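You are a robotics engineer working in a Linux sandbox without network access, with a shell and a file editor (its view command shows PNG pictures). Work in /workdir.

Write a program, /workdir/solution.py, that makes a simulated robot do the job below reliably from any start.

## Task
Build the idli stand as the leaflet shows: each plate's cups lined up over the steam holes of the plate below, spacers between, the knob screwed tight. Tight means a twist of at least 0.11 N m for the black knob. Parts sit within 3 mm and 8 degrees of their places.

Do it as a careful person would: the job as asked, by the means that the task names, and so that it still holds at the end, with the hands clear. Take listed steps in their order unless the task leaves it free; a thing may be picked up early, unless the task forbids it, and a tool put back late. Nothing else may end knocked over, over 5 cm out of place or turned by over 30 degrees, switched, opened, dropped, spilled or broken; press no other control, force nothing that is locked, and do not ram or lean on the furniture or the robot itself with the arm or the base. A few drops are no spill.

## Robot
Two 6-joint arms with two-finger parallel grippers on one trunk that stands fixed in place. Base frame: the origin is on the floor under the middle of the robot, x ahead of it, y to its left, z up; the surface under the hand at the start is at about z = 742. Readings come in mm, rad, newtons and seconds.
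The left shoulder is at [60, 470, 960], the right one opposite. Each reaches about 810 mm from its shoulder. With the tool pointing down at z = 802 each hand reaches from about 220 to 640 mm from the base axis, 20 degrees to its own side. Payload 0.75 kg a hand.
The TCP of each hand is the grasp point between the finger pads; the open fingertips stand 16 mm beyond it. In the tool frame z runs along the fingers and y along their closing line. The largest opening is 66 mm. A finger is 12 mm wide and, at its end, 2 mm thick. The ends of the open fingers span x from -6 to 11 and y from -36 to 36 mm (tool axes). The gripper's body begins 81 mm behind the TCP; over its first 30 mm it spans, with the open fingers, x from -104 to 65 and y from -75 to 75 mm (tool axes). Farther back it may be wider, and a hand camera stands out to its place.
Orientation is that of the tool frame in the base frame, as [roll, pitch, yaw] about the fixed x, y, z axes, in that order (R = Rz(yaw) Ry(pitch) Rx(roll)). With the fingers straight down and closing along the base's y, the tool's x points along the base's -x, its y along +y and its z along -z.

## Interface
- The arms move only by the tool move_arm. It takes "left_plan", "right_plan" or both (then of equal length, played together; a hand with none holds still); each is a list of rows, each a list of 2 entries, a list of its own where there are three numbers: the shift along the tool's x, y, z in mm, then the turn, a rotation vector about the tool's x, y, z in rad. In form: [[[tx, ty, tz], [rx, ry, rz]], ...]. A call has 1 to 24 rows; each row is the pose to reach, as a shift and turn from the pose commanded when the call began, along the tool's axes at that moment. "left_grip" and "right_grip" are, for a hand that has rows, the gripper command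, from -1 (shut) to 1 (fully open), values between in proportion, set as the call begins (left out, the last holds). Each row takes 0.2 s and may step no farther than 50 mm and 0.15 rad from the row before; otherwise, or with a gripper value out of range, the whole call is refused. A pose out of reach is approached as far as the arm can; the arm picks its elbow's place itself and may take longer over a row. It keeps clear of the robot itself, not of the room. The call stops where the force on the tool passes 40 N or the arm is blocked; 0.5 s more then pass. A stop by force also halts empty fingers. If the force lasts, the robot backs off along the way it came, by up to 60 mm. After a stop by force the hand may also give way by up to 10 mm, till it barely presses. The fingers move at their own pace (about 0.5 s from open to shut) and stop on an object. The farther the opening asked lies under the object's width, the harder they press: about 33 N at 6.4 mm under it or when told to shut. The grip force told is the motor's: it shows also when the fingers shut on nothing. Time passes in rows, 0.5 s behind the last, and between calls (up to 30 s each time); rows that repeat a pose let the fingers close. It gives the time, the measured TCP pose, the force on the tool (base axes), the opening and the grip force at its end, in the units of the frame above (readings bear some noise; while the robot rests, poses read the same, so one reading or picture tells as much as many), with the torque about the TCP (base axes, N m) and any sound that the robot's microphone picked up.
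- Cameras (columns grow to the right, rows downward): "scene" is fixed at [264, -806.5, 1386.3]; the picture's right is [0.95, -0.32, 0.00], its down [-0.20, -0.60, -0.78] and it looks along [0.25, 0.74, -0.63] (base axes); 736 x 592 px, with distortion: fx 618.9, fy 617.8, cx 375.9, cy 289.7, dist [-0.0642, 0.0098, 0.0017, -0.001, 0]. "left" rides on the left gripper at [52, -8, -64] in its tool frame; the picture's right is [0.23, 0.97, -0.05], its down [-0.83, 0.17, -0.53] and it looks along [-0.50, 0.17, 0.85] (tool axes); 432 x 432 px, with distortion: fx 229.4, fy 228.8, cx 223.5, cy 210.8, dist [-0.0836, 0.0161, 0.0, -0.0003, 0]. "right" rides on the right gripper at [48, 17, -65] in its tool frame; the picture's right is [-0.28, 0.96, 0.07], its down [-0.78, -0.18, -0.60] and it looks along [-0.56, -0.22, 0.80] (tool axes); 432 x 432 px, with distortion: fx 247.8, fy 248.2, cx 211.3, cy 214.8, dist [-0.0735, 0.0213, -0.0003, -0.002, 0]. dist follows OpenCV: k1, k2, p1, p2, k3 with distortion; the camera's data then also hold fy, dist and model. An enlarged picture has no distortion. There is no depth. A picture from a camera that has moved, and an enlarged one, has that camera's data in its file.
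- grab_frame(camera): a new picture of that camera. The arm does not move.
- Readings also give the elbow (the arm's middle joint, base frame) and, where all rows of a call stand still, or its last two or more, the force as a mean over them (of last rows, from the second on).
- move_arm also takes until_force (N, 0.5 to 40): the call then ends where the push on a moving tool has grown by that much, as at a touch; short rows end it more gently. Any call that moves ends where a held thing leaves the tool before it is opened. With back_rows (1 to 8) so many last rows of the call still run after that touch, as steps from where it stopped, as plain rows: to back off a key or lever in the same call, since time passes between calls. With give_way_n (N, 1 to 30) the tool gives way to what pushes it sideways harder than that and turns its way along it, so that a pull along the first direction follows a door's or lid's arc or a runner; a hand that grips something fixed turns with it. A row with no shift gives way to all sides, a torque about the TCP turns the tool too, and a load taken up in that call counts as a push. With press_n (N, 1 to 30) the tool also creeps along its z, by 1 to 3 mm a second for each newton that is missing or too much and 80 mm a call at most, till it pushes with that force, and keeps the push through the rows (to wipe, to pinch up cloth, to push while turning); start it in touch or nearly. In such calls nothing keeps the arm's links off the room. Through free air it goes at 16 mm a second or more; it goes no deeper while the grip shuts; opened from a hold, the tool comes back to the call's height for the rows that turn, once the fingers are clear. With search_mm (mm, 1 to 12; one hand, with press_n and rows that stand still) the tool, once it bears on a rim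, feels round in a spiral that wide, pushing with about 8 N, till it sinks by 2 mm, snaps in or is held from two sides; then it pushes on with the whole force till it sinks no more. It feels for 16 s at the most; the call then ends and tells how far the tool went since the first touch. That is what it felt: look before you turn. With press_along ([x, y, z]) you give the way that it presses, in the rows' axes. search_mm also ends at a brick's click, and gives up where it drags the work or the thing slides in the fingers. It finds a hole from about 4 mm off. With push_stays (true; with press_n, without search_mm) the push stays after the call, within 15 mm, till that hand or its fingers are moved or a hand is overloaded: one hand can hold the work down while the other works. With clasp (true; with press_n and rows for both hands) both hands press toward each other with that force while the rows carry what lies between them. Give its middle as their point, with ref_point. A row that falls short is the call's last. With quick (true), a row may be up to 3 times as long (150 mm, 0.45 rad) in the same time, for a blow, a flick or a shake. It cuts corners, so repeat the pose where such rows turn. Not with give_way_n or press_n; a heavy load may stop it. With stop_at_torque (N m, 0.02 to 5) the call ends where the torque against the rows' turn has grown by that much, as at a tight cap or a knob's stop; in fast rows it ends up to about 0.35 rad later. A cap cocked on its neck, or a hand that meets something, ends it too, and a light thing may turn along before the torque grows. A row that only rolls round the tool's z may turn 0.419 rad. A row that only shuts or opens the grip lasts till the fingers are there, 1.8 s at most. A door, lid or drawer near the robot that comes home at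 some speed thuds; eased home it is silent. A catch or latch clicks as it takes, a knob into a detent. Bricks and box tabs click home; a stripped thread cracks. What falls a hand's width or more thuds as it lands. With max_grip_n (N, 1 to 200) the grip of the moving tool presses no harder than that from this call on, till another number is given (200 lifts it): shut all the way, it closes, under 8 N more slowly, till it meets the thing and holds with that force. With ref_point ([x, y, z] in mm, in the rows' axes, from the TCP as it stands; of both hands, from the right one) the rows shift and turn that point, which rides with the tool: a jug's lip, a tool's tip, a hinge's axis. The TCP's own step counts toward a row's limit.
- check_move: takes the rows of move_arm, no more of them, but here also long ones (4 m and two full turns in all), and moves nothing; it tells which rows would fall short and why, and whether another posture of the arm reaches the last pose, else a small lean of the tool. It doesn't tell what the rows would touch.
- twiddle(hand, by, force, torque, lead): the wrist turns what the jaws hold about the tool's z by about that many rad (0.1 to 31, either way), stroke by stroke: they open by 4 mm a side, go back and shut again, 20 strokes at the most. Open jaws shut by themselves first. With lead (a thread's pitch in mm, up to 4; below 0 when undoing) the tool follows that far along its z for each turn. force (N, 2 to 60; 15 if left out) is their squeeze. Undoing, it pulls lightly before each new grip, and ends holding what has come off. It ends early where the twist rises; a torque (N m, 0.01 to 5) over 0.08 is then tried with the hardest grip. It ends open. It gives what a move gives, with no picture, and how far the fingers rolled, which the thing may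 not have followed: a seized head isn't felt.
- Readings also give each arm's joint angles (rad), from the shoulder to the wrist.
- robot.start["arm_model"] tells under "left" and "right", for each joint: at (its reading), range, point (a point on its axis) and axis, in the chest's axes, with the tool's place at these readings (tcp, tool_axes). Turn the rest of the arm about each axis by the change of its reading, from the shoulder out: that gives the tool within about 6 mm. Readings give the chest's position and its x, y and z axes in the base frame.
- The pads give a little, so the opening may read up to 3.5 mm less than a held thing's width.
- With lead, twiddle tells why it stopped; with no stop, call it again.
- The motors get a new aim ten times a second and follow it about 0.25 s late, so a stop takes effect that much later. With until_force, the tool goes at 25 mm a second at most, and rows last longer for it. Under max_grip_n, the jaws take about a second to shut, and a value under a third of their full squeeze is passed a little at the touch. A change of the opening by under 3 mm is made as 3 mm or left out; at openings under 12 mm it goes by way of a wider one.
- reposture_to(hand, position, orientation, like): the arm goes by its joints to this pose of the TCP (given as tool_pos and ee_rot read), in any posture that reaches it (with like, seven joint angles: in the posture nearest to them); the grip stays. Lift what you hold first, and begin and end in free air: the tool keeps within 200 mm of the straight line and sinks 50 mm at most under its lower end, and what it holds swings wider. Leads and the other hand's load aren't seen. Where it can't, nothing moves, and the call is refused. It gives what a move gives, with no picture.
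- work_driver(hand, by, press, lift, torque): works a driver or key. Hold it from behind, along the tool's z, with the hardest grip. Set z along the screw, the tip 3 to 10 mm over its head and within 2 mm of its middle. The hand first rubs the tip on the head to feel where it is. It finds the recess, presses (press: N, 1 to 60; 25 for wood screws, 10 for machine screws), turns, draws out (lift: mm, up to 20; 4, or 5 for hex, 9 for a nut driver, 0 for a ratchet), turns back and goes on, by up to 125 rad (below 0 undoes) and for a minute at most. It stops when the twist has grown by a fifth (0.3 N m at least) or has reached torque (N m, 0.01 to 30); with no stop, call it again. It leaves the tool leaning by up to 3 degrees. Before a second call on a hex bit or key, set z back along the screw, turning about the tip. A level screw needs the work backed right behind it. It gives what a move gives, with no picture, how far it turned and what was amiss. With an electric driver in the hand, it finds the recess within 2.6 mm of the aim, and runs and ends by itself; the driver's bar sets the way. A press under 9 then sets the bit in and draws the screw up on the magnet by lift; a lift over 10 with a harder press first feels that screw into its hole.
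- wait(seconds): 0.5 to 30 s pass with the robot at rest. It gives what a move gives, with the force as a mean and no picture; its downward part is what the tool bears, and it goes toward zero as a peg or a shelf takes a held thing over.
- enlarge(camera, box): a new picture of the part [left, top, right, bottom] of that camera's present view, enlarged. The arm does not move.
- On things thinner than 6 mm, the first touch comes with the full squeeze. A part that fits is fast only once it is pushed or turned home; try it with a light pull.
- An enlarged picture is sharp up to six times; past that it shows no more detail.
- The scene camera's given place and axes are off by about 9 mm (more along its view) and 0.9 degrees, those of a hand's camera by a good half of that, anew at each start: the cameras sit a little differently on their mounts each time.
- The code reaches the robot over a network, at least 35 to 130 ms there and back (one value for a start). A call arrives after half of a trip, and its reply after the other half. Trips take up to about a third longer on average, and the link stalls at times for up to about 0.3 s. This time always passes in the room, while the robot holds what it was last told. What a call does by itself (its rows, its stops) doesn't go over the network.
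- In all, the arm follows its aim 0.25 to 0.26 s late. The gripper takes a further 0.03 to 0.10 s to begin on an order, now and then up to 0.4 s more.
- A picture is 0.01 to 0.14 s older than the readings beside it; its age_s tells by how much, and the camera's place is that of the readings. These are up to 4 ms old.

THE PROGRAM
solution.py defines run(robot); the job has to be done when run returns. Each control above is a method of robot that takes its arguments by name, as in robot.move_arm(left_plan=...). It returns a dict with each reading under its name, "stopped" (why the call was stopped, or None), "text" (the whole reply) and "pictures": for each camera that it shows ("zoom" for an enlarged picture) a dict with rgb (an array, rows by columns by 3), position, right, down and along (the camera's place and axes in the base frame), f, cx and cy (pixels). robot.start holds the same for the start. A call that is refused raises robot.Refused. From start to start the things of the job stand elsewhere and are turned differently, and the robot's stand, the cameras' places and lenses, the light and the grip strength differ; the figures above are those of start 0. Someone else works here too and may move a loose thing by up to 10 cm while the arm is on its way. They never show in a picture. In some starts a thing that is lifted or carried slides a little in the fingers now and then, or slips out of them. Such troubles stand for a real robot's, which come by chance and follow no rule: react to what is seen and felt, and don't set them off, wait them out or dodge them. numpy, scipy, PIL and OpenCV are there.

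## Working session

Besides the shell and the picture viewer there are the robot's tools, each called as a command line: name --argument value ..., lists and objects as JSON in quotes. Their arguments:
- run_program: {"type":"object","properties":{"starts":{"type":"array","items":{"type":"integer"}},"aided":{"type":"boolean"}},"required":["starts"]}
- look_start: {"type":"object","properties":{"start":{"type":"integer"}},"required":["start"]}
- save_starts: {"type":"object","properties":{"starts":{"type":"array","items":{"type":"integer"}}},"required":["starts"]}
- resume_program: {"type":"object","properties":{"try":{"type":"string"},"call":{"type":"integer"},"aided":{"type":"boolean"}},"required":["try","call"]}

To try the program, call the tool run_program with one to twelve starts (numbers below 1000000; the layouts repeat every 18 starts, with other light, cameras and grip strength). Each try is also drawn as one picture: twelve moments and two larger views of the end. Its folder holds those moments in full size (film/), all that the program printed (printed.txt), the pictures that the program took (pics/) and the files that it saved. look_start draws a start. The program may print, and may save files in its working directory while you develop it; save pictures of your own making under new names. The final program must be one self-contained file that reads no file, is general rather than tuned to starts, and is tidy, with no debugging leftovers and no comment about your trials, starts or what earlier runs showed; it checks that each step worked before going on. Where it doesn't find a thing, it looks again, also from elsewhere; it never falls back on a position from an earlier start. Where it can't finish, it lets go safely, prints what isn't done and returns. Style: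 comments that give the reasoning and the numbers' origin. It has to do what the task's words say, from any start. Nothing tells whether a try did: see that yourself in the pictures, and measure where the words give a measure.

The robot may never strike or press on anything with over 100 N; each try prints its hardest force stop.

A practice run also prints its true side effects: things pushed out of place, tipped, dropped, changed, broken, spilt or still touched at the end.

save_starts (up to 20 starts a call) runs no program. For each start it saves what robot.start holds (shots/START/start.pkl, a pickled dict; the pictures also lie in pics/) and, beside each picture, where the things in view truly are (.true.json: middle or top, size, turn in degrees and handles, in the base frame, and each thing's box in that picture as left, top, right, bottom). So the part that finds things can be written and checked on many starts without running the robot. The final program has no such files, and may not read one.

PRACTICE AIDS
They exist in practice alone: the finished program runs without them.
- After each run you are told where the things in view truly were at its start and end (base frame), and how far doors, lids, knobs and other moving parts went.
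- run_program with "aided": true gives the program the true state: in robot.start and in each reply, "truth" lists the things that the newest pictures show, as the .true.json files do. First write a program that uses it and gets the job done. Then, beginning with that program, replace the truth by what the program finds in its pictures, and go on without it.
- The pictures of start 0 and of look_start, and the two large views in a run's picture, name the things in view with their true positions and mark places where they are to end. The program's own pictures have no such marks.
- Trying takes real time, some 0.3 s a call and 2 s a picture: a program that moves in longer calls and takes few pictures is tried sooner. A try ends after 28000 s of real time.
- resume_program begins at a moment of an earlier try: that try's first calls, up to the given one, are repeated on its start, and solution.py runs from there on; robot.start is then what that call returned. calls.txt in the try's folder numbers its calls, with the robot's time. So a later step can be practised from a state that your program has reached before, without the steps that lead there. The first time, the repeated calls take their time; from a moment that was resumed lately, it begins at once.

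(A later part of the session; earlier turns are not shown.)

```bash
cd /workdir && wc -l src/*.py && cat mk.sh && cat src/10_geom.py src/20_view.py
```

```text
  137 src/10_geom.py
  186 src/20_view.py
  206 src/30_parts.py
  329 src/40_arm.py
  260 src/50_table.py
  151 src/60_plan.py
   94 src/70_hand.py
  378 src/80_job.py
 1741 total
#!/bin/bash
# mk.sh [dev files...]: builds solution.py
cd /workdir; cat src/[1-9]*.py "$@" > solution.py; python -m py_compile solution.py && wc -l solution.py
import itertools
from collections import Counter

import cv2
import numpy as np
from scipy import ndimage
from scipy.optimize import least_squares
from scipy.spatial.transform import Rotation

# ---------------------------------------------------------------- geometry
# Poses are 4 x 4 matrices in the base frame; lengths are mm, angles rad.

UP = np.array([0.0, 0.0, 1.0])


def rot(vector):
    return Rotation.from_rotvec(np.asarray(vector, float)).as_matrix()


def rotvec(matrix):
    return Rotation.from_matrix(matrix[:3, :3]).as_rotvec()


def rot_y(angle):
    c, s = np.cos(angle), np.sin(angle)
    return np.array([[c, 0, s], [0, 1, 0], [-s, 0, c]])


def rot_z(angle):
    c, s = np.cos(angle), np.sin(angle)
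    return np.array([[c, -s, 0], [s, c, 0], [0, 0, 1]])


def pose(rotation, position):
    result = np.eye(4)
    result[:3, :3], result[:3, 3] = rotation, position
    return result


def inverse(frame):
    return pose(frame[:3, :3].T, -frame[:3, :3].T @ frame[:3, 3])


def apply(frame, points):
    return np.asarray(points, float) @ frame[:3, :3].T + frame[:3, 3]


def shifted(frame, shift):
    return pose(frame[:3, :3], frame[:3, 3] + shift)


def nudged(frame, step):
    """The frame moved by step = (shift, rotation vector) in its own axes."""
    return frame @ pose(rot(step[3:]), step[:3])


def length(vectors):
    return np.linalg.norm(vectors, axis=-1)


def unit(vectors):
    return vectors / np.maximum(length(vectors), 1e-9)[..., None]


def wrap(angle, period=2 * np.pi):
    return (angle + period / 2) % period - period / 2


def bearing(vector):
    return np.arctan2(vector[1], vector[0])


def lean(frame):
    """Angle between a frame's z axis and the vertical."""
    return np.arccos(np.clip(frame[2, 2], -1, 1))


def slanted(axis):
    """Axes whose z is `axis` and whose y is level."""
    return rot_z(bearing(axis)) @ rot_y(np.arccos(np.clip(axis[2], -1, 1)))


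def directions(spacing, most):
    """Unit vectors about `spacing` rad apart, up to `most` rad from the vertical."""
    return [rot_z(yaw) @ rot_y(tilt) @ UP for tilt in np.linspace(0, most, round(most / spacing) + 1)
            for yaw in np.linspace(0, 2 * np.pi, int(2 * np.pi * np.sin(tilt) / spacing) + 1, endpoint=False)]


def pointing_down(yaw, tilt=0.0):
    """Tool axes for fingers that point down and by `tilt` towards the bearing
    `yaw`. The closing line stays level; the camera looks towards `yaw`."""
    return rot_z(yaw) @ rot_y(np.pi - tilt)


class Chain:
    """One arm's kinematics: waist, shoulder, elbow and a spherical wrist.
    Lengths and joint ranges come from the robot's arm model."""

    def __init__(self, start, hand):
        model = start["arm_model"][hand]
        shoulder, elbow, wrist = np.array(model["point"])[[1, 3, 5]]
        self.shoulder = shoulder + start["chest position"]
        self.upper = length(elbow - shoulder)
        self.fore = length(wrist - elbow)
        self.hand = length(model["tcp"] - wrist)
        # The upper arm is cranked: it leans more than its joint angle says.
        self.crank = np.arccos((elbow - shoulder)[2] / self.upper) - model["at"][1]
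        self.ranges = np.array(model["range"])[[0, 1, 3, 4, 5, 6]]

    def forward(self, q):
        waist = rot_z(q[0])
        fore = waist @ rot_y(q[1] + q[2])
        tool = fore @ rot_z(q[3]) @ rot_y(q[4]) @ rot_z(q[5])
        elbow = self.shoulder + self.upper * (waist @ rot_y(q[1] + self.crank))[:, 2]
        return pose(tool, elbow + self.fore * fore[:, 2] + self.hand * tool[:, 2])

    def joints(self, tool, least_bend=0.0):
        """Elbow-up joint angles. Out of reach, the wrist stays short of its
        place, with the elbow bent by `least_bend`."""
        wrist = tool[:3, 3] - self.hand * tool[:3, 2] - self.shoulder
        cosine = (wrist @ wrist - self.upper**2 - self.fore**2) / (2 * self.upper * self.fore)
        bend = max(np.arccos(np.clip(cosine, -1, 1)), least_bend)
        upper = np.arctan2(length(wrist[:2]), wrist[2]) - np.arctan2(
            self.fore * np.sin(bend), self.upper + self.fore * np.cos(bend))
        waist = bearing(wrist)
        rest = (rot_z(waist) @ rot_y(upper + bend)).T @ tool[:3, :3]
        return np.array([waist, upper - self.crank, bend + self.crank,
                         np.arctan2(rest[1, 2], rest[0, 2]),
                         np.arccos(np.clip(rest[2, 2], -1, 1)),
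                         np.arctan2(rest[2, 1], -rest[2, 0])])

    def slack(self, q):
        """How far (rad) the joints are from their ends and from the singular
        postures, a straight elbow and a straight wrist."""
        ends = min((q - self.ranges[:, 0]).min(), (self.ranges[:, 1] - q).min())
        return min(ends - 0.1, q[2] - self.crank - 0.35, q[4] * np.cos(q[3]) - 0.15)


# ------------------------------------------------------------------ vision

def ring(radius, height, count=48, centre=(0, 0), span=(0, 2 * np.pi)):
    """Outline of a level circle or arc. An outline is an array of short
    strokes: rows of (a point, a second point a little along the edge)."""
    angle = np.linspace(*span, count, endpoint=False)[:, None] + [0, 1e-3]
    radius = radius(angle) if callable(radius) else radius
    return np.stack([centre[0] + radius * np.cos(angle), centre[1] + radius * np.sin(angle),
                     np.full(angle.shape, float(height))], axis=-1)


def line(first, last, count=16):
    share = np.linspace(0.08, 0.92, count)[:, None] + [0, 1e-3]
    return np.array(first, float) + share[..., None] * np.subtract(last, first)


def flanks(radius, low, high, towards, count=16):
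    """The two silhouette lines of an upright cylinder seen from a bearing."""
    side = radius * np.array([-np.sin(towards), np.cos(towards), 0])
    return np.vstack([line(sign * side + low * UP, sign * side + high * UP, count)
                      for sign in (-1, 1)])


class View:
    """An enlarged (hence undistorted) picture and the camera's true pose."""

    def __init__(self, picture, camera, blur=0.9):
        self.picture, self.camera, self.eye, self.blur = picture, camera, camera[:3, 3], blur
        self.focal = picture["f"]
        self.centre = np.array([picture["cx"], picture["cy"]])
        self.size = np.array(picture["rgb"].shape[1::-1])
        # Logarithms make contrasts independent of exposure and colour cast;
        # the 12 grey levels added keep the grain in black areas small.
        self.log = np.log(cv2.GaussianBlur(picture["rgb"].astype(np.float32), (0, 0), blur) + 12)
        self.light = self.log.mean(axis=2)
        self.redness = cv2.GaussianBlur(self.log[..., 0] - self.log[..., 1], (0, 0), 0.8)
        self._tensor = None

    def blurred(self, blur):
        """Wider edges, for a search in wider steps. Soft shading, which would
        then pass for edges too, is taken out."""
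        view = View(self.picture, self.camera, blur)
        for image in (view.light, view.redness):
            image -= cv2.GaussianBlur(image, (0, 0), 2 * blur)
        return view

    def pixels(self, points):
        local = apply(inverse(self.camera), points)
        return self.centre + self.focal * local[..., :2] / np.maximum(local[..., 2:], 1.0)

    def rays(self, pixels):
        """Directions in the camera's own axes."""
        flat = (np.asarray(pixels, float) - self.centre) / self.focal
        return np.concatenate([flat, np.ones_like(flat[..., :1])], axis=-1)

    def on_plane(self, pixels, point, normal):
        """Where the pixels' sight lines meet a plane."""
        rays = self.rays(pixels) @ self.camera[:3, :3].T
        return self.eye + rays * ((point - self.eye) @ normal) / np.minimum(rays @ normal, -1e-3)[..., None]

    def per_mm(self, point):
        return self.focal / max(apply(inverse(self.camera), point)[2], 1.0)

    def shows(self, pixels, border=3):
        return ((pixels > border) & (pixels < self.size - 1 - border)).all(axis=-1)

    @staticmethod
    def sample(image, pixels):
        return ndimage.map_coordinates(image, [pixels[..., 1], pixels[..., 0]], order=1,
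                                       mode="nearest")

    def edge_tensor(self):
        """Edge energy and its direction as (cos, sin) of the doubled angle.
        Steel mirrors its surroundings, so an edge's sign is of no use, and
        some edges show in colour only."""
        if self._tensor is None:
            parts = np.zeros((3,) + self.light.shape, np.float32)
            for image in (self.light, 1.5 * self.redness):
                down, right = np.gradient(image)
                parts += [right**2 + down**2, right**2 - down**2, 2 * right * down]
            self._tensor = parts, 6 * np.median(parts[0]) + 1e-5
        return self._tensor

    def strokes(self, outline):
        """Pixels and unit normals of an outline given in the base frame."""
        ends = self.pixels(outline)
        along = unit(ends[..., 1, :] - ends[..., 0, :])
        return ends[..., 0, :], along[..., ::-1] * [-1, 1]

    def agreement(self, outline, shift=0.0):
        """How well an outline, shifted in the picture, lies on edges of its own
        direction: 1 if all of it does, about 0 by chance. Takes many at once."""
        (energy, cos2, sin2), grain = self.edge_tensor()
        pixels, normal = self.strokes(outline)
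        spots = np.rint(pixels + shift).astype(int)
        x, y = np.moveaxis(np.clip(spots, 0, self.size - 1), -1, 0)
        nx, ny = np.moveaxis(normal, -1, 0)
        match = (cos2[y, x] * (nx**2 - ny**2) + sin2[y, x] * 2 * nx * ny) / (energy[y, x] + grain)
        return (match * self.shows(spots)).mean(axis=-1)

    def best_shift(self, outline, reach):
        steps = np.arange(-reach, reach + 0.1, max(1.7 * self.blur, reach / 40))
        shifts = np.stack(np.meshgrid(steps, steps), axis=-1).reshape(-1, 2)
        shifts = shifts[length(shifts) <= reach + 1.1]
        return shifts[self.agreement(outline, shifts[:, None]).argmax()]

    def nearest_edges(self, outline, reach):
        """For each stroke the edge pixel across it, its normal and a weight."""
        (energy, cos2, sin2), grain = self.edge_tensor()
        pixels, normal = self.strokes(outline)
        steps = np.linspace(-reach, reach, 25)
        spots = pixels[:, None] + steps[:, None] * normal[:, None]
        nx, ny = normal.T[:, :, None]
        across = np.maximum(self.sample(cos2, spots) * (nx**2 - ny**2)
                            + self.sample(sin2, spots) * 2 * nx * ny, 0)
        across = ndimage.gaussian_filter1d(across, 0.6 / (steps[1] - steps[0]), axis=1)
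        peak = np.zeros(across.shape, bool)
        peak[:, 1:-1] = (across[:, 1:-1] > across[:, :-2]) & (across[:, 1:-1] >= across[:, 2:])
        best = (peak * np.sqrt(across) * np.exp(-(steps / reach)**2)).argmax(axis=1)
        rows = np.arange(len(best))
        strength = across[rows, best] * peak[rows, best] * self.shows(pixels)
        return spots[rows, best], normal, strength / (strength + grain)

    def fit(self, outline, guess, spread, reach, axes=np.eye(3)):
        return fit_outlines({self: outline}, guess, spread, reach, axes)

    def spots(self, width):
        """Middles of compact spots of about `width` pixels that stand out in red:
        holes show black, the table's green or a highlight on the plate below."""
        window = np.ones((int(2.6 * width) | 1,) * 2, np.uint8)
        dark, bright = (cv2.morphologyEx(self.log[..., 0], way, window)
                        for way in (cv2.MORPH_BLACKHAT, cv2.MORPH_TOPHAT))
        spots = []
        # Several thresholds, so that a hole still parts from a shadow near it.
        for depth, level in ((dark, 0.5), (dark, 0.33), (dark, 0.2), (bright, 0.25)):
            count, labels, stats, middles = cv2.connectedComponentsWithStats(
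                (depth > level).astype(np.uint8))
            for index in range(1, count):
                x, y, w, h, area = stats[index]
                if not 0.08 * width**2 < area < 5 * width**2 or area < 4:
                    continue
                if any(length(middles[index] - spot) < 0.7 * width for spot in spots):
                    continue
                rows, columns = np.nonzero(labels[y:y + h, x:x + w] == index)
                variances = np.linalg.eigvalsh(np.cov(columns, rows)) + 1 / 12
                # A full ellipse has the area 4 pi times its two deviations.
                if area > 0.85 * 4 * np.pi * np.sqrt(variances.prod()) \
                        and variances[1] < 16 * variances[0]:
                    weight = np.minimum(depth[rows + y, columns + x] - level, 0.15)
                    spots.append(np.array([x, y]) + weight @ np.c_[columns, rows] / weight.sum())
        return np.array(spots).reshape(-1, 2)



def fit_outlines(outlines, guess, spread, reach, axes=np.eye(3)):
    """Moves the frame `guess`, in which the outlines {view: outline} are given,
    until they lie on their pictures' edges. `spread` is the doubt about its shifts
    along and turns about `axes` (0 holds one fixed), `reach` how many mm to search
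    in the first picture. Returns the new frame and its agreement."""
    frame = pose(axes, guess[:3, 3])
    inner = inverse(frame) @ guess
    basis = np.diag(spread)[:, np.greater(spread, 0)]

    def moved(x):
        return nudged(frame, basis @ x) @ inner

    def drawn(view, x):
        return view.pixels(apply(moved(x), outlines[view][:, 0]))

    def misfit(x, edges, window):
        terms = [x]
        for view, (edge, normal, weight) in edges.items():
            gap = ((drawn(view, x) - edge) * normal).sum(axis=1)
            terms.append(weight * gap / np.sqrt(1 + (2.5 * gap / window)**2))
        return np.concatenate(terms)

    x, first = np.zeros(basis.shape[1]), next(iter(outlines))
    if reach:
        start = apply(guess, outlines[first])
        goal = drawn(first, x) + first.best_shift(start, reach * first.per_mm(start[:, 0].mean(axis=0)))
        x = least_squares(lambda x: np.r_[(drawn(first, x) - goal).mean(axis=0), 0.3 * x], x).x
    for window in (5, 3, 2):
        edges = {view: view.nearest_edges(apply(moved(x), outline), window) for view, outline in outlines.items()}
        x = least_squares(misfit, x, max_nfev=12, args=(edges, window)).x
    return moved(x), np.mean([view.agreement(apply(moved(x), outline)) for view, outline in outlines.items()])
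```

```bash
cd /workdir && cat src/30_parts.py
```

```text
# ------------------------------------------------------------------- parts
# Proportions measured in enlarged pictures, for a plate 148 mm across. A set
# is some percent larger or smaller as a whole; the survey measures by how much.

PLATE_RADIUS, CUP_DEPTH, HUB_HEIGHT, HUB_BELOW = 74.0, 11.0, 10.0, 3.0
SPACER_RADIUS, SPACER_HEIGHT = 9.0, 16.0
KNOB_RADIUS, KNOB_HEIGHT, NECK_RADIUS, HEAD_BOTTOM, HEAD_TOP = 15.15, 27.0, 10.0, 10.0, 23.8
LOBE = np.pi / 4
FOOT_RADIUS, COLLAR_TOP, ROD_RADIUS, ROD_TOP, THREAD_LENGTH = 54.0, 22.0, 3.0, 137.0, 15.2
TIER = HUB_BELOW + HUB_HEIGHT + SPACER_HEIGHT
MIDDLE = {"spacer": SPACER_HEIGHT / 2, "knob": (HEAD_BOTTOM + HEAD_TOP) / 2, "rod": 0.0}
# The knob slips this far over the rod before its thread takes.
KNOB_LEAD_IN = 10.5

# The leaflet's order. Each plate is turned by 60 degrees against the one below,
# which puts its three cups over that one's three groups of steam holes.
ORDER = ("plate", "spacer", "plate", "spacer", "plate", "spacer", "plate", "knob")
THIRD = 2 * np.pi / 3

# A plate's frame lies on top of its sheet, x towards a group of steam holes.
# Nine steam holes, and last the mouth of the hub's bore.
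HOLES = np.array([rot_z(np.radians(group + angle)) @ [radius, 0, 0] for group in (0, 120, 240)
                  for radius, angle in ((40, 0), (56, 9), (56, -9))] + [HUB_HEIGHT * UP])

# The middle of a fingertip's end edge, in the tool's frame, fingers shut.
TIP = np.array([3.7, 0.0, 15.8])


def fingertip_outline(side):
    """The end edge of a finger and the two edges that run back from it."""
    near, far = np.array([4.7, 0, 0]), np.array([-4.7, 0, 0])
    outer = near + [0, 1.4 * side, 0]
    return np.vstack([line(near, far), line(outer, outer + [4.4, 8 * side, -20]),
                      line(far, far + [-4.2, 1.2 * side, -12])])


def match_holes(view, spots, guess, scale, tolerance):
    """Fits the hole pattern to dark spots, from a guess that is good to
    `tolerance` mm. Returns the plate's pose and the number of holes matched."""
    per_mm, model = view.per_mm(guess[:3, 3]), HOLES * scale
    for allowed in (tolerance * per_mm, max(per_mm, 1.5), max(0.3 * per_mm, 0.8)):
        gaps = length(view.pixels(apply(guess, model))[:, None] - spots)
        hit = gaps.min(axis=1, initial=np.inf) < allowed
        if hit.sum() < 5:
            return guess, 0
        seen = spots[gaps.argmin(axis=1)[hit]]
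        step = least_squares(
            lambda x: np.r_[(view.pixels(apply(nudged(guess, x), model[hit])) - seen).ravel(),
                            x[:3] / 100, x[3:]],
            np.zeros(6), loss="soft_l1", f_scale=0.3, x_scale=[1, 1, 1, .02, .02, .02]).x
        guess = nudged(guess, step)
    return guess, hit.sum()


def propose_plate(view, spots, near, normal, scale, within):
    """The pose with a given normal that puts most holes on spots, and about how
    many. Any two spots, taken for any two holes, fix its middle, its yaw and (by
    its size) its distance. Points of the plane are complex numbers here."""
    plane = pose(slanted(normal), near)
    seen = apply(inverse(plane), view.on_plane(spots, near, normal)) @ [1, 1j, 0]
    seen, model = seen[abs(seen) < within + PLATE_RADIUS][:25], scale * HOLES[:9] @ [1, 1j, 0]
    first, second, hole, other = np.indices((len(seen), len(seen), 3, 6)).reshape(4, -1)
    turns = (seen[second] - seen[first]) / (model[other + 3] - model[hole])
    middles = seen[first] - turns * model[hole]
    fitting = (abs(abs(turns) - 1) < 0.3) & (abs(middles) < within + 15)
    if not fitting.any():
        return plane, 0.0
    turns, middles = turns[fitting], middles[fitting]
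    gaps = abs((middles[:, None] + turns[:, None] * model)[..., None] - seen).min(axis=2)
    hits = np.exp(-(gaps / 4)**2).sum(axis=1)
    turn, middle = turns[hits.argmax()], middles[hits.argmax()]
    place = view.eye + (apply(plane, [middle.real, middle.imag, 0]) - view.eye) / abs(turn)
    return pose(plane[:3, :3] @ rot_z(np.angle(turn)), place), hits.max()


def side_up(view, frame, scale):
    """A plate's holes look the same from both sides, but its hub and rim do not."""
    sides = [frame, frame @ pose(rot([np.pi, 0, 0]), np.zeros(3))]
    rim = ring(PLATE_RADIUS, 4.0, 40)
    hubs = [[rim, ring(3.8, height, 20), ring(7.6, height, 20)] for height in (HUB_HEIGHT, -HUB_BELOW)]
    return sides[np.argmax([view.agreement(apply(side, scale * np.vstack(hub))) for side, hub in zip(sides, hubs)])]


def find_plate(view, near, scale, within, most_lean=0.0):
    """The pose of a plate whose middle shows within `within` mm of `near`, or None."""
    spots = view.spots(4.8 * view.per_mm(near))
    proposals = [propose_plate(view, spots, near, normal, scale, within)
                 for normal in directions(0.2, most_lean) if normal @ unit(view.eye - near) > 0.35]
    for guess, hits in sorted(proposals, key=lambda proposal: -proposal[1])[:4]:
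        if hits > 3.5:
            frame, agreement = best_fit(view, "plate", [guess], scale, [3, 3, 5, 0.1, 0.1, 0.05], 1)
            # The holes' middles are more exact than the edges, unless they are half lit.
            exact, count = match_holes(view, spots, frame if agreement > 0.5 else guess, scale,
                                       2 if agreement > 0.5 else 6)
            if count >= 7 or agreement > 0.5:
                return exact if count >= 7 else frame
    return None


def lobes(angle):
    return KNOB_RADIUS + 0.72 * np.cos(8 * angle)


def chamfer(angle):
    return 0.82 * lobes(angle)


def unhidden(outline, eye, heights, radii, thinning=1):
    """The strokes that a round body with this profile does not hide. Those that
    have the body behind them as well are thinned out."""
    sights = outline[:, :1] + np.arange(-30, 31)[:, None] * unit(eye - outline[:, :1])
    inside = length(sights[..., :2]) < np.interp(sights[..., 2], heights, radii, 0, 0) - 0.2
    spared = inside[:, :30].any(axis=1) & (np.arange(len(outline)) % thinning > 0)
    return outline[~inside[:, 31:].any(axis=1) & ~spared]


def outline_of(kind, frame, view, scale):
    """The edges of a part that show in a view, in the part's frame. For all but
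    plates and the rod's top this lies in the middle of the underside."""
    eye = apply(inverse(frame), view.eye) / scale
    towards, sideways = bearing(eye), 1 - unit(eye)[2]**2
    if kind == "plate":
        edges = [ring(2.5, 0, 10, hole) for hole in HOLES[:9]] \
            + [ring(26.8, 0, 20, -1.04 * hole) for hole in HOLES[:9:3]] \
            + [ring(PLATE_RADIUS, 4.0, 72), ring(3.8, HUB_HEIGHT if eye[2] > 0 else -HUB_BELOW, 24)]
    elif kind == "spacer":
        edges = [ring(SPACER_RADIUS, SPACER_HEIGHT, 40), ring(SPACER_RADIUS, 0, 32),
                 ring(4.8, SPACER_HEIGHT * (eye[2] > 0), int(20 * abs(unit(eye)[2]))),
                 flanks(SPACER_RADIUS, 0, SPACER_HEIGHT, towards, int(14 * sideways))]
        edges = [unhidden(np.vstack(edges), eye, [0, SPACER_HEIGHT], [SPACER_RADIUS] * 2)]
    elif kind == "knob":
        edges = [ring(chamfer, KNOB_HEIGHT, 64), ring(lobes, HEAD_TOP, 112), ring(lobes, HEAD_BOTTOM, 112),
                 ring(NECK_RADIUS, 0, 72), ring(3.5, 0, 36 * (eye[2] < -0.5 * length(eye))),
                 flanks(KNOB_RADIUS, HEAD_BOTTOM, HEAD_TOP, towards, int(20 * sideways)),
                 flanks(NECK_RADIUS, 0, 6.8, towards, int(12 * sideways))]
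        # Black on black, the inner edges are faint.
        edges = [unhidden(np.vstack(edges), eye, [0, 6.8, HEAD_BOTTOM, HEAD_TOP, KNOB_HEIGHT],
                          [NECK_RADIUS, NECK_RADIUS, lobes(LOBE / 2), lobes(LOBE / 2), chamfer(LOBE / 4)], 3)]
    elif kind == "rod":
        edges = [flanks(2.9, -THREAD_LENGTH, -1.2, towards), ring(2.0, 0, 16),
                 ring(2.9, -THREAD_LENGTH, 10, span=(towards - 1.3, towards + 1.3))]
    else:
        edges = [ring(FOOT_RADIUS, 3.0, 64), ring(9.0, COLLAR_TOP, 20),
                 flanks(ROD_RADIUS, COLLAR_TOP, ROD_TOP, towards)]
    return scale * np.vstack(edges)


def best_fit(view, kind, guesses, scale, spread, reach):
    return max((view.fit(outline_of(kind, guess, view, scale), guess, spread, reach) for guess in guesses),
               key=lambda fit: fit[1])


def lobe_guesses(frame):
    return [frame @ pose(rot_z(yaw), np.zeros(3)) for yaw in np.arange(4) * LOBE / 4]


def find_upright(view, kind, near, scale, within):
    """The pose of a part that stands within `within` mm of `near`, or None."""
    if kind == "plate":
        return find_plate(view, near, scale, within)
    guesses = [pose(np.eye(3), near)]
    if kind == "knob":
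        guesses = lobe_guesses(guesses[0]) + lobe_guesses(pose(rot_y(np.pi), near + KNOB_HEIGHT * scale * UP))
    frame, agreement = best_fit(view, kind, guesses, scale, [30, 30, 0, 0, 0, 0.2 * (kind == "knob")], within)
    return frame if agreement > 0.55 and frame[2, 2] > 0 else None


def find_fallen(views, kind, places, scale):
    """Pose and agreement of a spacer or knob that lies any way up, with its middle
    at one of `places`. Highlights may pass for it in one view, but not in all."""
    near, middle, guesses = places.mean(axis=0), MIDDLE[kind] * scale * UP, []
    coarse = [view.blurred(0.45 * view.per_mm(near)) for view in views]
    shifts = [np.unique(3 * np.rint((view.pixels(places) - view.pixels(near)) / 3), axis=0, return_inverse=True)
              for view in views]

    def best_of(frames):
        return max((fit_outlines({view: outline_of(kind, frame, view, scale) for view in views}, frame,
                                 [3, 3, 3, 0.2, 0.2, 0.2], 0) for frame in frames), key=lambda fit: fit[1])

    for axis in directions(0.26, np.pi if kind == "knob" else np.pi / 2):
        # A knob lies on two of its lobes.
        frame = pose(slanted(axis) @ rot_z(LOBE / 2), near - slanted(axis) @ middle)
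        promise = sum(view.agreement(apply(frame, outline_of(kind, frame, view, scale)[::2]),
                                     distinct[:, None])[index.ravel()]
                      for view, (distinct, index) in zip(coarse, shifts))
        guesses.append((shifted(frame, places[promise.argmax()] - near), promise.max()))
    frame, _ = best_of(frame for frame, _ in sorted(guesses, key=lambda guess: -guess[1])[:8])
    return best_of(lobe_guesses(frame) if kind == "knob" else [frame])


def spacer_evidence(view, hub, scale):
    """How much better a spacer on a hub's top fits the picture than the bare
    top does. The far sixth of each ring is left out: the rod hides it."""
    towards = bearing(view.eye - hub)
    front, most = towards + np.array([-1.3, 1.3]), towards + np.array([-2.6, 2.6])
    spacer = np.vstack([ring(SPACER_RADIUS, SPACER_HEIGHT, 40, span=most), ring(3.8, 15, 12, span=front),
                        flanks(SPACER_RADIUS, 0, SPACER_HEIGHT, towards, 10)])
    bare = np.vstack([ring(7, 0, 24, span=most), ring(3.8, 0, 24, span=(towards - 2, towards + 2))])
    frame, spread = pose(np.eye(3), hub), [2, 2, 0, 0, 0, 0]
    return view.fit(scale * spacer, frame, spread, 1.5)[1] - view.fit(scale * bare, frame, spread, 0.5)[1]


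def knob_on_hub(view, hub, scale):
    """Pose and agreement of the knob, some mm above a hub's top."""
    return best_fit(view, "knob", lobe_guesses(pose(np.eye(3), hub + 2 * UP)), scale, [0.7, 0.7, 5, 0, 0, 0.2], 4)
```

```bash
cd /workdir && cat src/40_arm.py
```

```text
# -------------------------------------------------------------------- arms

FULL_OPENING = 66.0
PICTURE_SIDE = 432
# Shoulder and elbow, from their readings after slow moves: how far (rad) the
# commands stay above the joints while these sink, how far for each mm of the
# wrist's reach while they lift, and their stiffness in N mm per rad.
SINKING_LEAD, LIFTING_LEAD, STIFFNESS = np.array([0.009, 0.004]), np.array([6.8e-5, 2.6e-5]), 230e3


class Trouble(Exception):
    """A step did not work; the hands let go and the table is looked over anew."""


def tool_at(place, yaw, tilt, point=TIP):
    axes = pointing_down(yaw, tilt)
    return pose(axes, place - axes @ point)


def camera_pose(picture):
    axes = np.column_stack([picture["right"], picture["down"], picture["along"]])
    return pose(Rotation.from_matrix(axes).as_matrix(), picture["position"])


class Arm:
    """One arm and its camera, in true poses. The readings are off mainly by
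    the joints' zero errors, which `Survey` measures and stores here."""

    def __init__(self, robot, hand):
        self.robot, self.hand = robot, hand
        self.side = 1 if hand == "left" else -1
        self.chain = Chain(robot.start, hand)
        self.zero_errors, self.base = np.zeros(6), np.eye(4)
        self.lens = robot.start["pictures"][hand]
        self.read(robot.start)
        self.given_mount = inverse(self.reading) @ camera_pose(self.lens)
        self.mount = self.given_mount
        self.command = self.reading

    def read(self, reply):
        self.reading = pose(Rotation.from_euler("xyz", reply[self.hand + "_ee_rot"]).as_matrix(),
                            reply[self.hand + "_tool_pos"])
        self.opening = reply[self.hand + "_gripper_width"]
        return reply

    def true_pose(self, reading):
        return self.base @ self.chain.forward(self.chain.joints(reading) + self.zero_errors)

    def joints_for(self, tool):
        return self.chain.joints(inverse(self.base) @ tool, 0.25) - self.zero_errors

    def slack(self, tool):
        return self.chain.slack(self.joints_for(tool))

    @property
    def tool(self):
        return self.true_pose(self.reading)

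    @property
    def camera(self):
        return self.tool @ self.mount

    def outward(self, point):
        return bearing(point[:2] - self.chain.shoulder[:2])

    def rows(self, commands):
        steps = [inverse(self.command) @ command for command in commands]
        return [[step[:3, 3].tolist(), rotvec(step).tolist()] for step in steps]

    def send(self, commands, opening=None, **options):
        """Plays commanded poses, 24 rows to a call."""
        if opening is not None:
            options[self.hand + "_grip"] = float(np.clip(2 * opening / FULL_OPENING - 1, -1, 1))
        for first in range(0, len(commands), 24):
            batch = commands[first:first + 24]
            options[self.hand + "_plan"] = self.rows(batch)
            reply = self.read(self.robot.move_arm(**options))
            self.command = batch[-1]
            reason = reply["stopped"] or "out of reach" in reply["text"] and "out of reach"
            if reason:
                self.command = self.reading
                if "stop_at_torque" in options and "torque" in reason:
                    break
                raise Trouble(f"the {self.hand} arm did not finish a move ({reason})")
        return reply

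    def reaches(self, tool):
        """Whether the controller lets the hand come down to a pose."""
        commands = [self.chain.forward(self.joints_for(shifted(tool, lift * UP))) for lift in (200, 0)]
        reply = self.robot.check_move(**{self.hand + "_plan": self.rows(commands)})
        return "fall short" not in reply["text"]

    def reposture(self, tool):
        """Goes to a pose in free air, after which the command is known exactly."""
        self.command = self.chain.forward(self.joints_for(tool))
        mirror = np.array([-self.side, 1, 1, -self.side, 1, -self.side])
        self.read(self.robot.reposture_to(
            hand=self.hand, position=self.command[:3, 3].tolist(),
            orientation=Rotation.from_matrix(self.command[:3, :3]).as_euler("xyz").tolist(),
            like=np.insert(mirror * self.joints_for(tool), 2, 0).tolist()))

    def path(self, start, end, pace):
        """Rows along a straight line, `pace` mm each. The turn about the
        vertical goes the way that the joints allow and keeps a load level."""
        first, last = self.chain.joints(start), self.chain.joints(end)
        rough = (last - first) @ [1, 0, 0, 0, 0, -1]
        yaw = rough + wrap(bearing(end[:, 1]) - bearing(start[:, 1]) - rough)
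        rest = rotvec(start[:3, :3].T @ rot_z(-yaw) @ end[:3, :3])
        shift = end[:3, 3] - start[:3, 3]
        rows = int(max(length(shift) / pace, (abs(yaw) + length(rest)) / 0.1)) + 1
        return [pose(rot_z(t * yaw) @ start[:3, :3] @ rot(t * rest), start[:3, 3] + t * shift)
                for t in np.arange(1, rows + 1) / rows]

    def go(self, *goals, pace=25.0, opening=None):
        """Moves through true poses, open loop: the hand ends 2 to 25 mm low."""
        rows = [self.command]
        for goal in goals:
            rows += self.path(rows[-1], self.chain.forward(self.joints_for(goal)), pace)
        self.send(rows[1:] + rows[-1:], opening)

    def friction_band(self):
        """Shoulder and elbow stick while their commands lead them by an angle
        between these two; the arm's weight shifts the band with the reach."""
        reach = length((apply(self.reading, -self.chain.hand * UP) - self.chain.shoulder)[:2])
        return -reach * LIFTING_LEAD, -SINKING_LEAD

    def past_friction(self, goal, point=TIP):
        """The command that takes `point` of the tool to where a true pose close by
        has it. Reversing the shoulder or elbow is good to only 3 mm, so the hand
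        leans by up to 0.012 rad where that lets both of them go on sinking."""
        now, pivot = self.chain.joints(self.reading), apply(goal, point)
        leaned = rot(rot_z(now[0]) @ [0, 0.012, 0]) @ goal[:3, :3]
        shares = np.linspace(-1, 1, 21)[:, None]
        changes = (1 - shares) * self.joints_for(goal) - now \
            + shares * self.joints_for(pose(leaned, pivot - leaned @ point))
        change = changes[np.argmin(np.maximum(-changes[:, 1:3], 0).sum(axis=1) + 0.002 * np.abs(shares[:, 0]))]
        lead = self.chain.joints(self.command) - now
        for joint, lifting, sinking in zip((1, 2), *self.friction_band()):
            if change[joint] > 0.002:
                lead[joint] = max(lead[joint], sinking)
            elif change[joint] < -0.002:
                lead[joint] = min(lead[joint], lifting)
        return self.chain.forward(now + change + lead)

    def trim(self, goal, point):
        self.send(self.path(self.command, self.past_friction(goal, point), 15))

    def rise(self, height, pace=10.0):
        """Straight up. With the shoulder still stuck, the elbow alone would
        first drag the hand 7 mm sideways."""
        start = self.past_friction(shifted(self.tool, 3 * UP))
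        self.send(self.path(self.command, start, 30)
                  + self.path(start, shifted(start, (height - 3) * UP), pace))

    def lower(self, goal, point=TIP, step=2.0):
        """Straight down in short steps, which keep `point` within 0.5 mm of its
        line. If something bears the hand (with some 5 N) before it is there,
        takes the push off again and returns False."""
        for _ in range(80):
            gap = apply(goal, point) - apply(self.tool, point)
            if gap[2] > -0.8:
                return True
            if self.reading[2, 3] - self.command[2, 3] > 6:
                break
            self.trim(shifted(self.tool, np.r_[np.clip(0.5 * gap[:2], -1, 1), max(gap[2], -step)]), point)
        self.send(self.path(self.command, shifted(self.reading, 6 * UP), 15))
        return False

    def settle(self, goal, point=TIP, across=1.0, upright=3.0, angle=0.03):
        """Trims the command until `point` of the tool is where `goal` has it, to
        within `across` mm sideways and `upright` mm in height."""
        for _ in range(12):
            tool = self.tool
            gap = apply(goal, point) - apply(tool, point)
            turn = rotvec(goal[:3, :3] @ tool[:3, :3].T)
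            if length(gap[:2]) < across and abs(gap[2]) < upright and length(turn) < angle:
                return
            turned = rot(0.7 * turn * (length(turn) > angle / 2)) @ tool[:3, :3]
            self.trim(pose(turned, apply(tool, point) + 0.7 * gap - turned @ point), point)

    def grip(self, opening, **options):
        self.send([self.command] * 4, opening, **options)

    def roll(self, angle, pace, **options):
        """Turns the last joint alone; clockwise seen from above is positive."""
        turns = np.linspace(0, angle, int(abs(angle) / pace) + 2)[1:]
        return self.send([self.command @ pose(rot_z(turn), np.zeros(3)) for turn in turns], **options)

    def lead_by(self, leads):
        self.send([self.chain.forward(self.chain.joints(self.reading) + np.r_[0, leads, 0, 0, 0])])

    def bear_down(self, force):
        """Pushes down with about `force` N. Leading shoulder and elbow each by
        its own lever keeps the push vertical."""
        lever = length((self.reading[:3, 3] - self.chain.shoulder)[:2])
        upper = self.chain.upper * np.sin(self.chain.joints(self.reading)[1] + self.chain.crank)
        self.lead_by(force * np.array([lever, lever - upper]) / STIFFNESS - SINKING_LEAD)

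    def balance(self):
        """At the edge of the friction band the hand would creep whenever it rolls."""
        self.lead_by(np.mean(self.friction_band(), axis=0))

    def twist(self):
        """The last joint's torque in N m, its own friction included."""
        return -self.reading[:3, 2] @ self.robot.wait(seconds=1.0)[self.hand + "_moment"]

    def look(self, point=None, radius=0.0):
        """The whole picture, or the part within `radius` mm of a point."""
        box = np.array([0, 0, PICTURE_SIDE, PICTURE_SIDE])
        if point is not None:
            local = apply(inverse(self.camera), point)
            flat = local[:2] / max(local[2], 1.0)
            k1, k2 = self.lens.get("dist", (0, 0))[:2]
            spread = min(flat @ flat, 2.0)
            middle = self.lens["f"] * flat * (1 + k1 * spread + k2 * spread**2) \
                + [self.lens["cx"], self.lens["cy"]]
            # Enlarging is sharp up to six times, which is 36 px each way.
            half = np.clip(self.lens["f"] * radius * length(local) / max(local[2], 1.0)**2,
                           36, PICTURE_SIDE / 2)
            middle = np.clip(middle, half, PICTURE_SIDE - half)
            box = np.rint(np.r_[middle - half, middle + half]).astype(int)
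        picture = self.robot.enlarge(camera=self.hand, box=box.tolist())["pictures"]["zoom"]
        return View(picture, self.camera)

    def hides(self, view, pixels):
        """Which pixels the fingers, taken as wedges with 3 mm to spare, cover."""
        mask = np.zeros(view.light.shape, np.float32)
        wedge = np.array([[x, y, z] for xs, ys, z in (((-4, 12), (-3, 5), 19), ((-30, 28), (-3, 30), -45),
                                                      ((-80,), (-3, 30), -80))
                          for x in xs for y in ys]) + [0, self.opening / 2, 0]
        for side in (-1, 1):
            corners = view.pixels(apply(self.tool, wedge * [1, side, 1]))
            cv2.fillConvexPoly(mask, cv2.convexHull(corners.astype(np.int32)), 1.0)
        return view.sample(mask, pixels) > 0

    def viewpoint(self, target, height, yaw, tilts=np.arange(0, 0.75, 0.05)):
        """A tool pose at `height` that shows `target` clear of the fingers,
        with the first of `tilts` that the arm reaches."""
        for tilt in tilts:
            camera = pose(pointing_down(yaw, tilt), height * UP) @ self.mount
            sight = camera[:3, :3] @ [0, -0.25, 1]
            seen = camera[:3, 3] + sight * (target[2] - camera[2, 3]) / sight[2]
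            tool = pose(pointing_down(yaw, tilt), height * UP + target - seen)
            if self.slack(tool) > 0.1:
                break
        return tool


class Survey:
    """Self-calibration. Plates seen from many postures, and the fingertips,
    give each arm's joint zero errors and camera mount, the set's size and the
    table's height, all to some tenths of a millimetre."""

    # Doubt about an arm's six joint zeros, its camera's place and axes (the
    # robot's data sheet) and its base.
    ARM_DOUBT = np.r_[[0.05] * 6, [7.0] * 3, [0.02] * 3, [2.0] * 3, [0.01] * 2]

    def __init__(self, arms):
        self.arms = arms
        self.scale, self.table = 0.96, 742.0
        self.plates, self.sightings, self.tips = [], [], []
        self.good_sightings = Counter()

    def add_fingertips(self, arm):
        for side in (-1, 1):
            tip = TIP + [0, side * arm.opening / 2, 0]
            view = arm.look(apply(arm.tool, tip), 22)
            # Fitted in the camera's axes: it may move across the picture only.
            frame = pose(view.camera[:3, :3], apply(arm.tool, tip))
            frame, agreement = view.fit(fingertip_outline(side) @ arm.mount[:3, :3], frame,
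                                        [10, 10, 0, 0, 0, 0.02], 15)
            if agreement > 0.6:
                self.tips.append((arm, tip, view.rays(view.pixels(frame[:3, 3]))))

    def add_plate(self, arm, view, plate, number):
        if number == len(self.plates):
            self.plates.append([plate[0, 3], plate[1, 3], bearing(plate[:, 0])])
        seen = inverse(view.camera) @ plate
        seen[:3, 3] /= self.scale
        self.sightings.append((arm, arm.chain.joints(arm.reading), seen, number))

    def _adopt(self, x):
        for arm, part in zip(self.arms, x[:34].reshape(2, 17)):
            shoulder = pose(np.eye(3), arm.chain.shoulder)
            arm.zero_errors = part[:6]
            arm.base = nudged(shoulder, np.r_[part[12:], 0]) @ inverse(shoulder)
            arm.mount = nudged(arm.given_mount, part[6:12])
        self.scale, self.table = x[34:36]
        self.plates = list(x[36:].reshape(-1, 3))

    def _misfits(self):
        """In units of the scatter: 0.25 mm and 0.002 rad for a sighting."""
        rows = []
        for arm, q, seen, number in self.sightings:
            x, y, yaw = self.plates[number]
            plate = arm.base @ arm.chain.forward(q + arm.zero_errors) @ arm.mount \
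                @ pose(seen[:3, :3], seen[:3, 3] * self.scale)
            place = plate[:3, 3] - [x, y, self.table + CUP_DEPTH * self.scale]
            rows += [place / 0.25,
                     np.r_[plate[:2, 2], wrap(bearing(plate[:, 0]) - yaw, 2 * np.pi / 3)] / 0.002]
        for arm, tip, ray in self.tips:
            local = apply(inverse(arm.mount), tip)
            rows.append((local - ray * local[2]) / 0.2)
        return np.array(rows)

    def solve(self):
        """Stray sightings, as of a plate that has been moved, get little weight."""
        count = 3 * len(self.plates)
        doubt = np.r_[self.ARM_DOUBT, self.ARM_DOUBT, 0.05, 15.0, [100, 100, 1] * len(self.plates)]
        expected = np.r_[np.zeros(34), 0.96, 742.0, np.reshape(self.plates, count)]
        x, weight = expected, 1.0

        def misfit(x):
            self._adopt(x)
            return np.r_[(weight * self._misfits()).ravel(), (x - expected) / doubt]

        for limit in (20, 5, 3, 3):
            x = least_squares(misfit, x, x_scale=doubt, max_nfev=5, ftol=1e-3).x
            self._adopt(x)
            sizes = length(self._misfits())
            weight = 1 / np.sqrt(1 + (sizes[:, None] / limit)**2)
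        self.good_sightings = Counter(sighting[0] for sighting, size in zip(self.sightings, sizes[::2])
                                      if size < 4)

    def sound(self):
        """Ten sightings give 60 numbers for an arm's 17 unknowns."""
        return all(self.good_sightings[arm] >= 10 for arm in self.arms)
```

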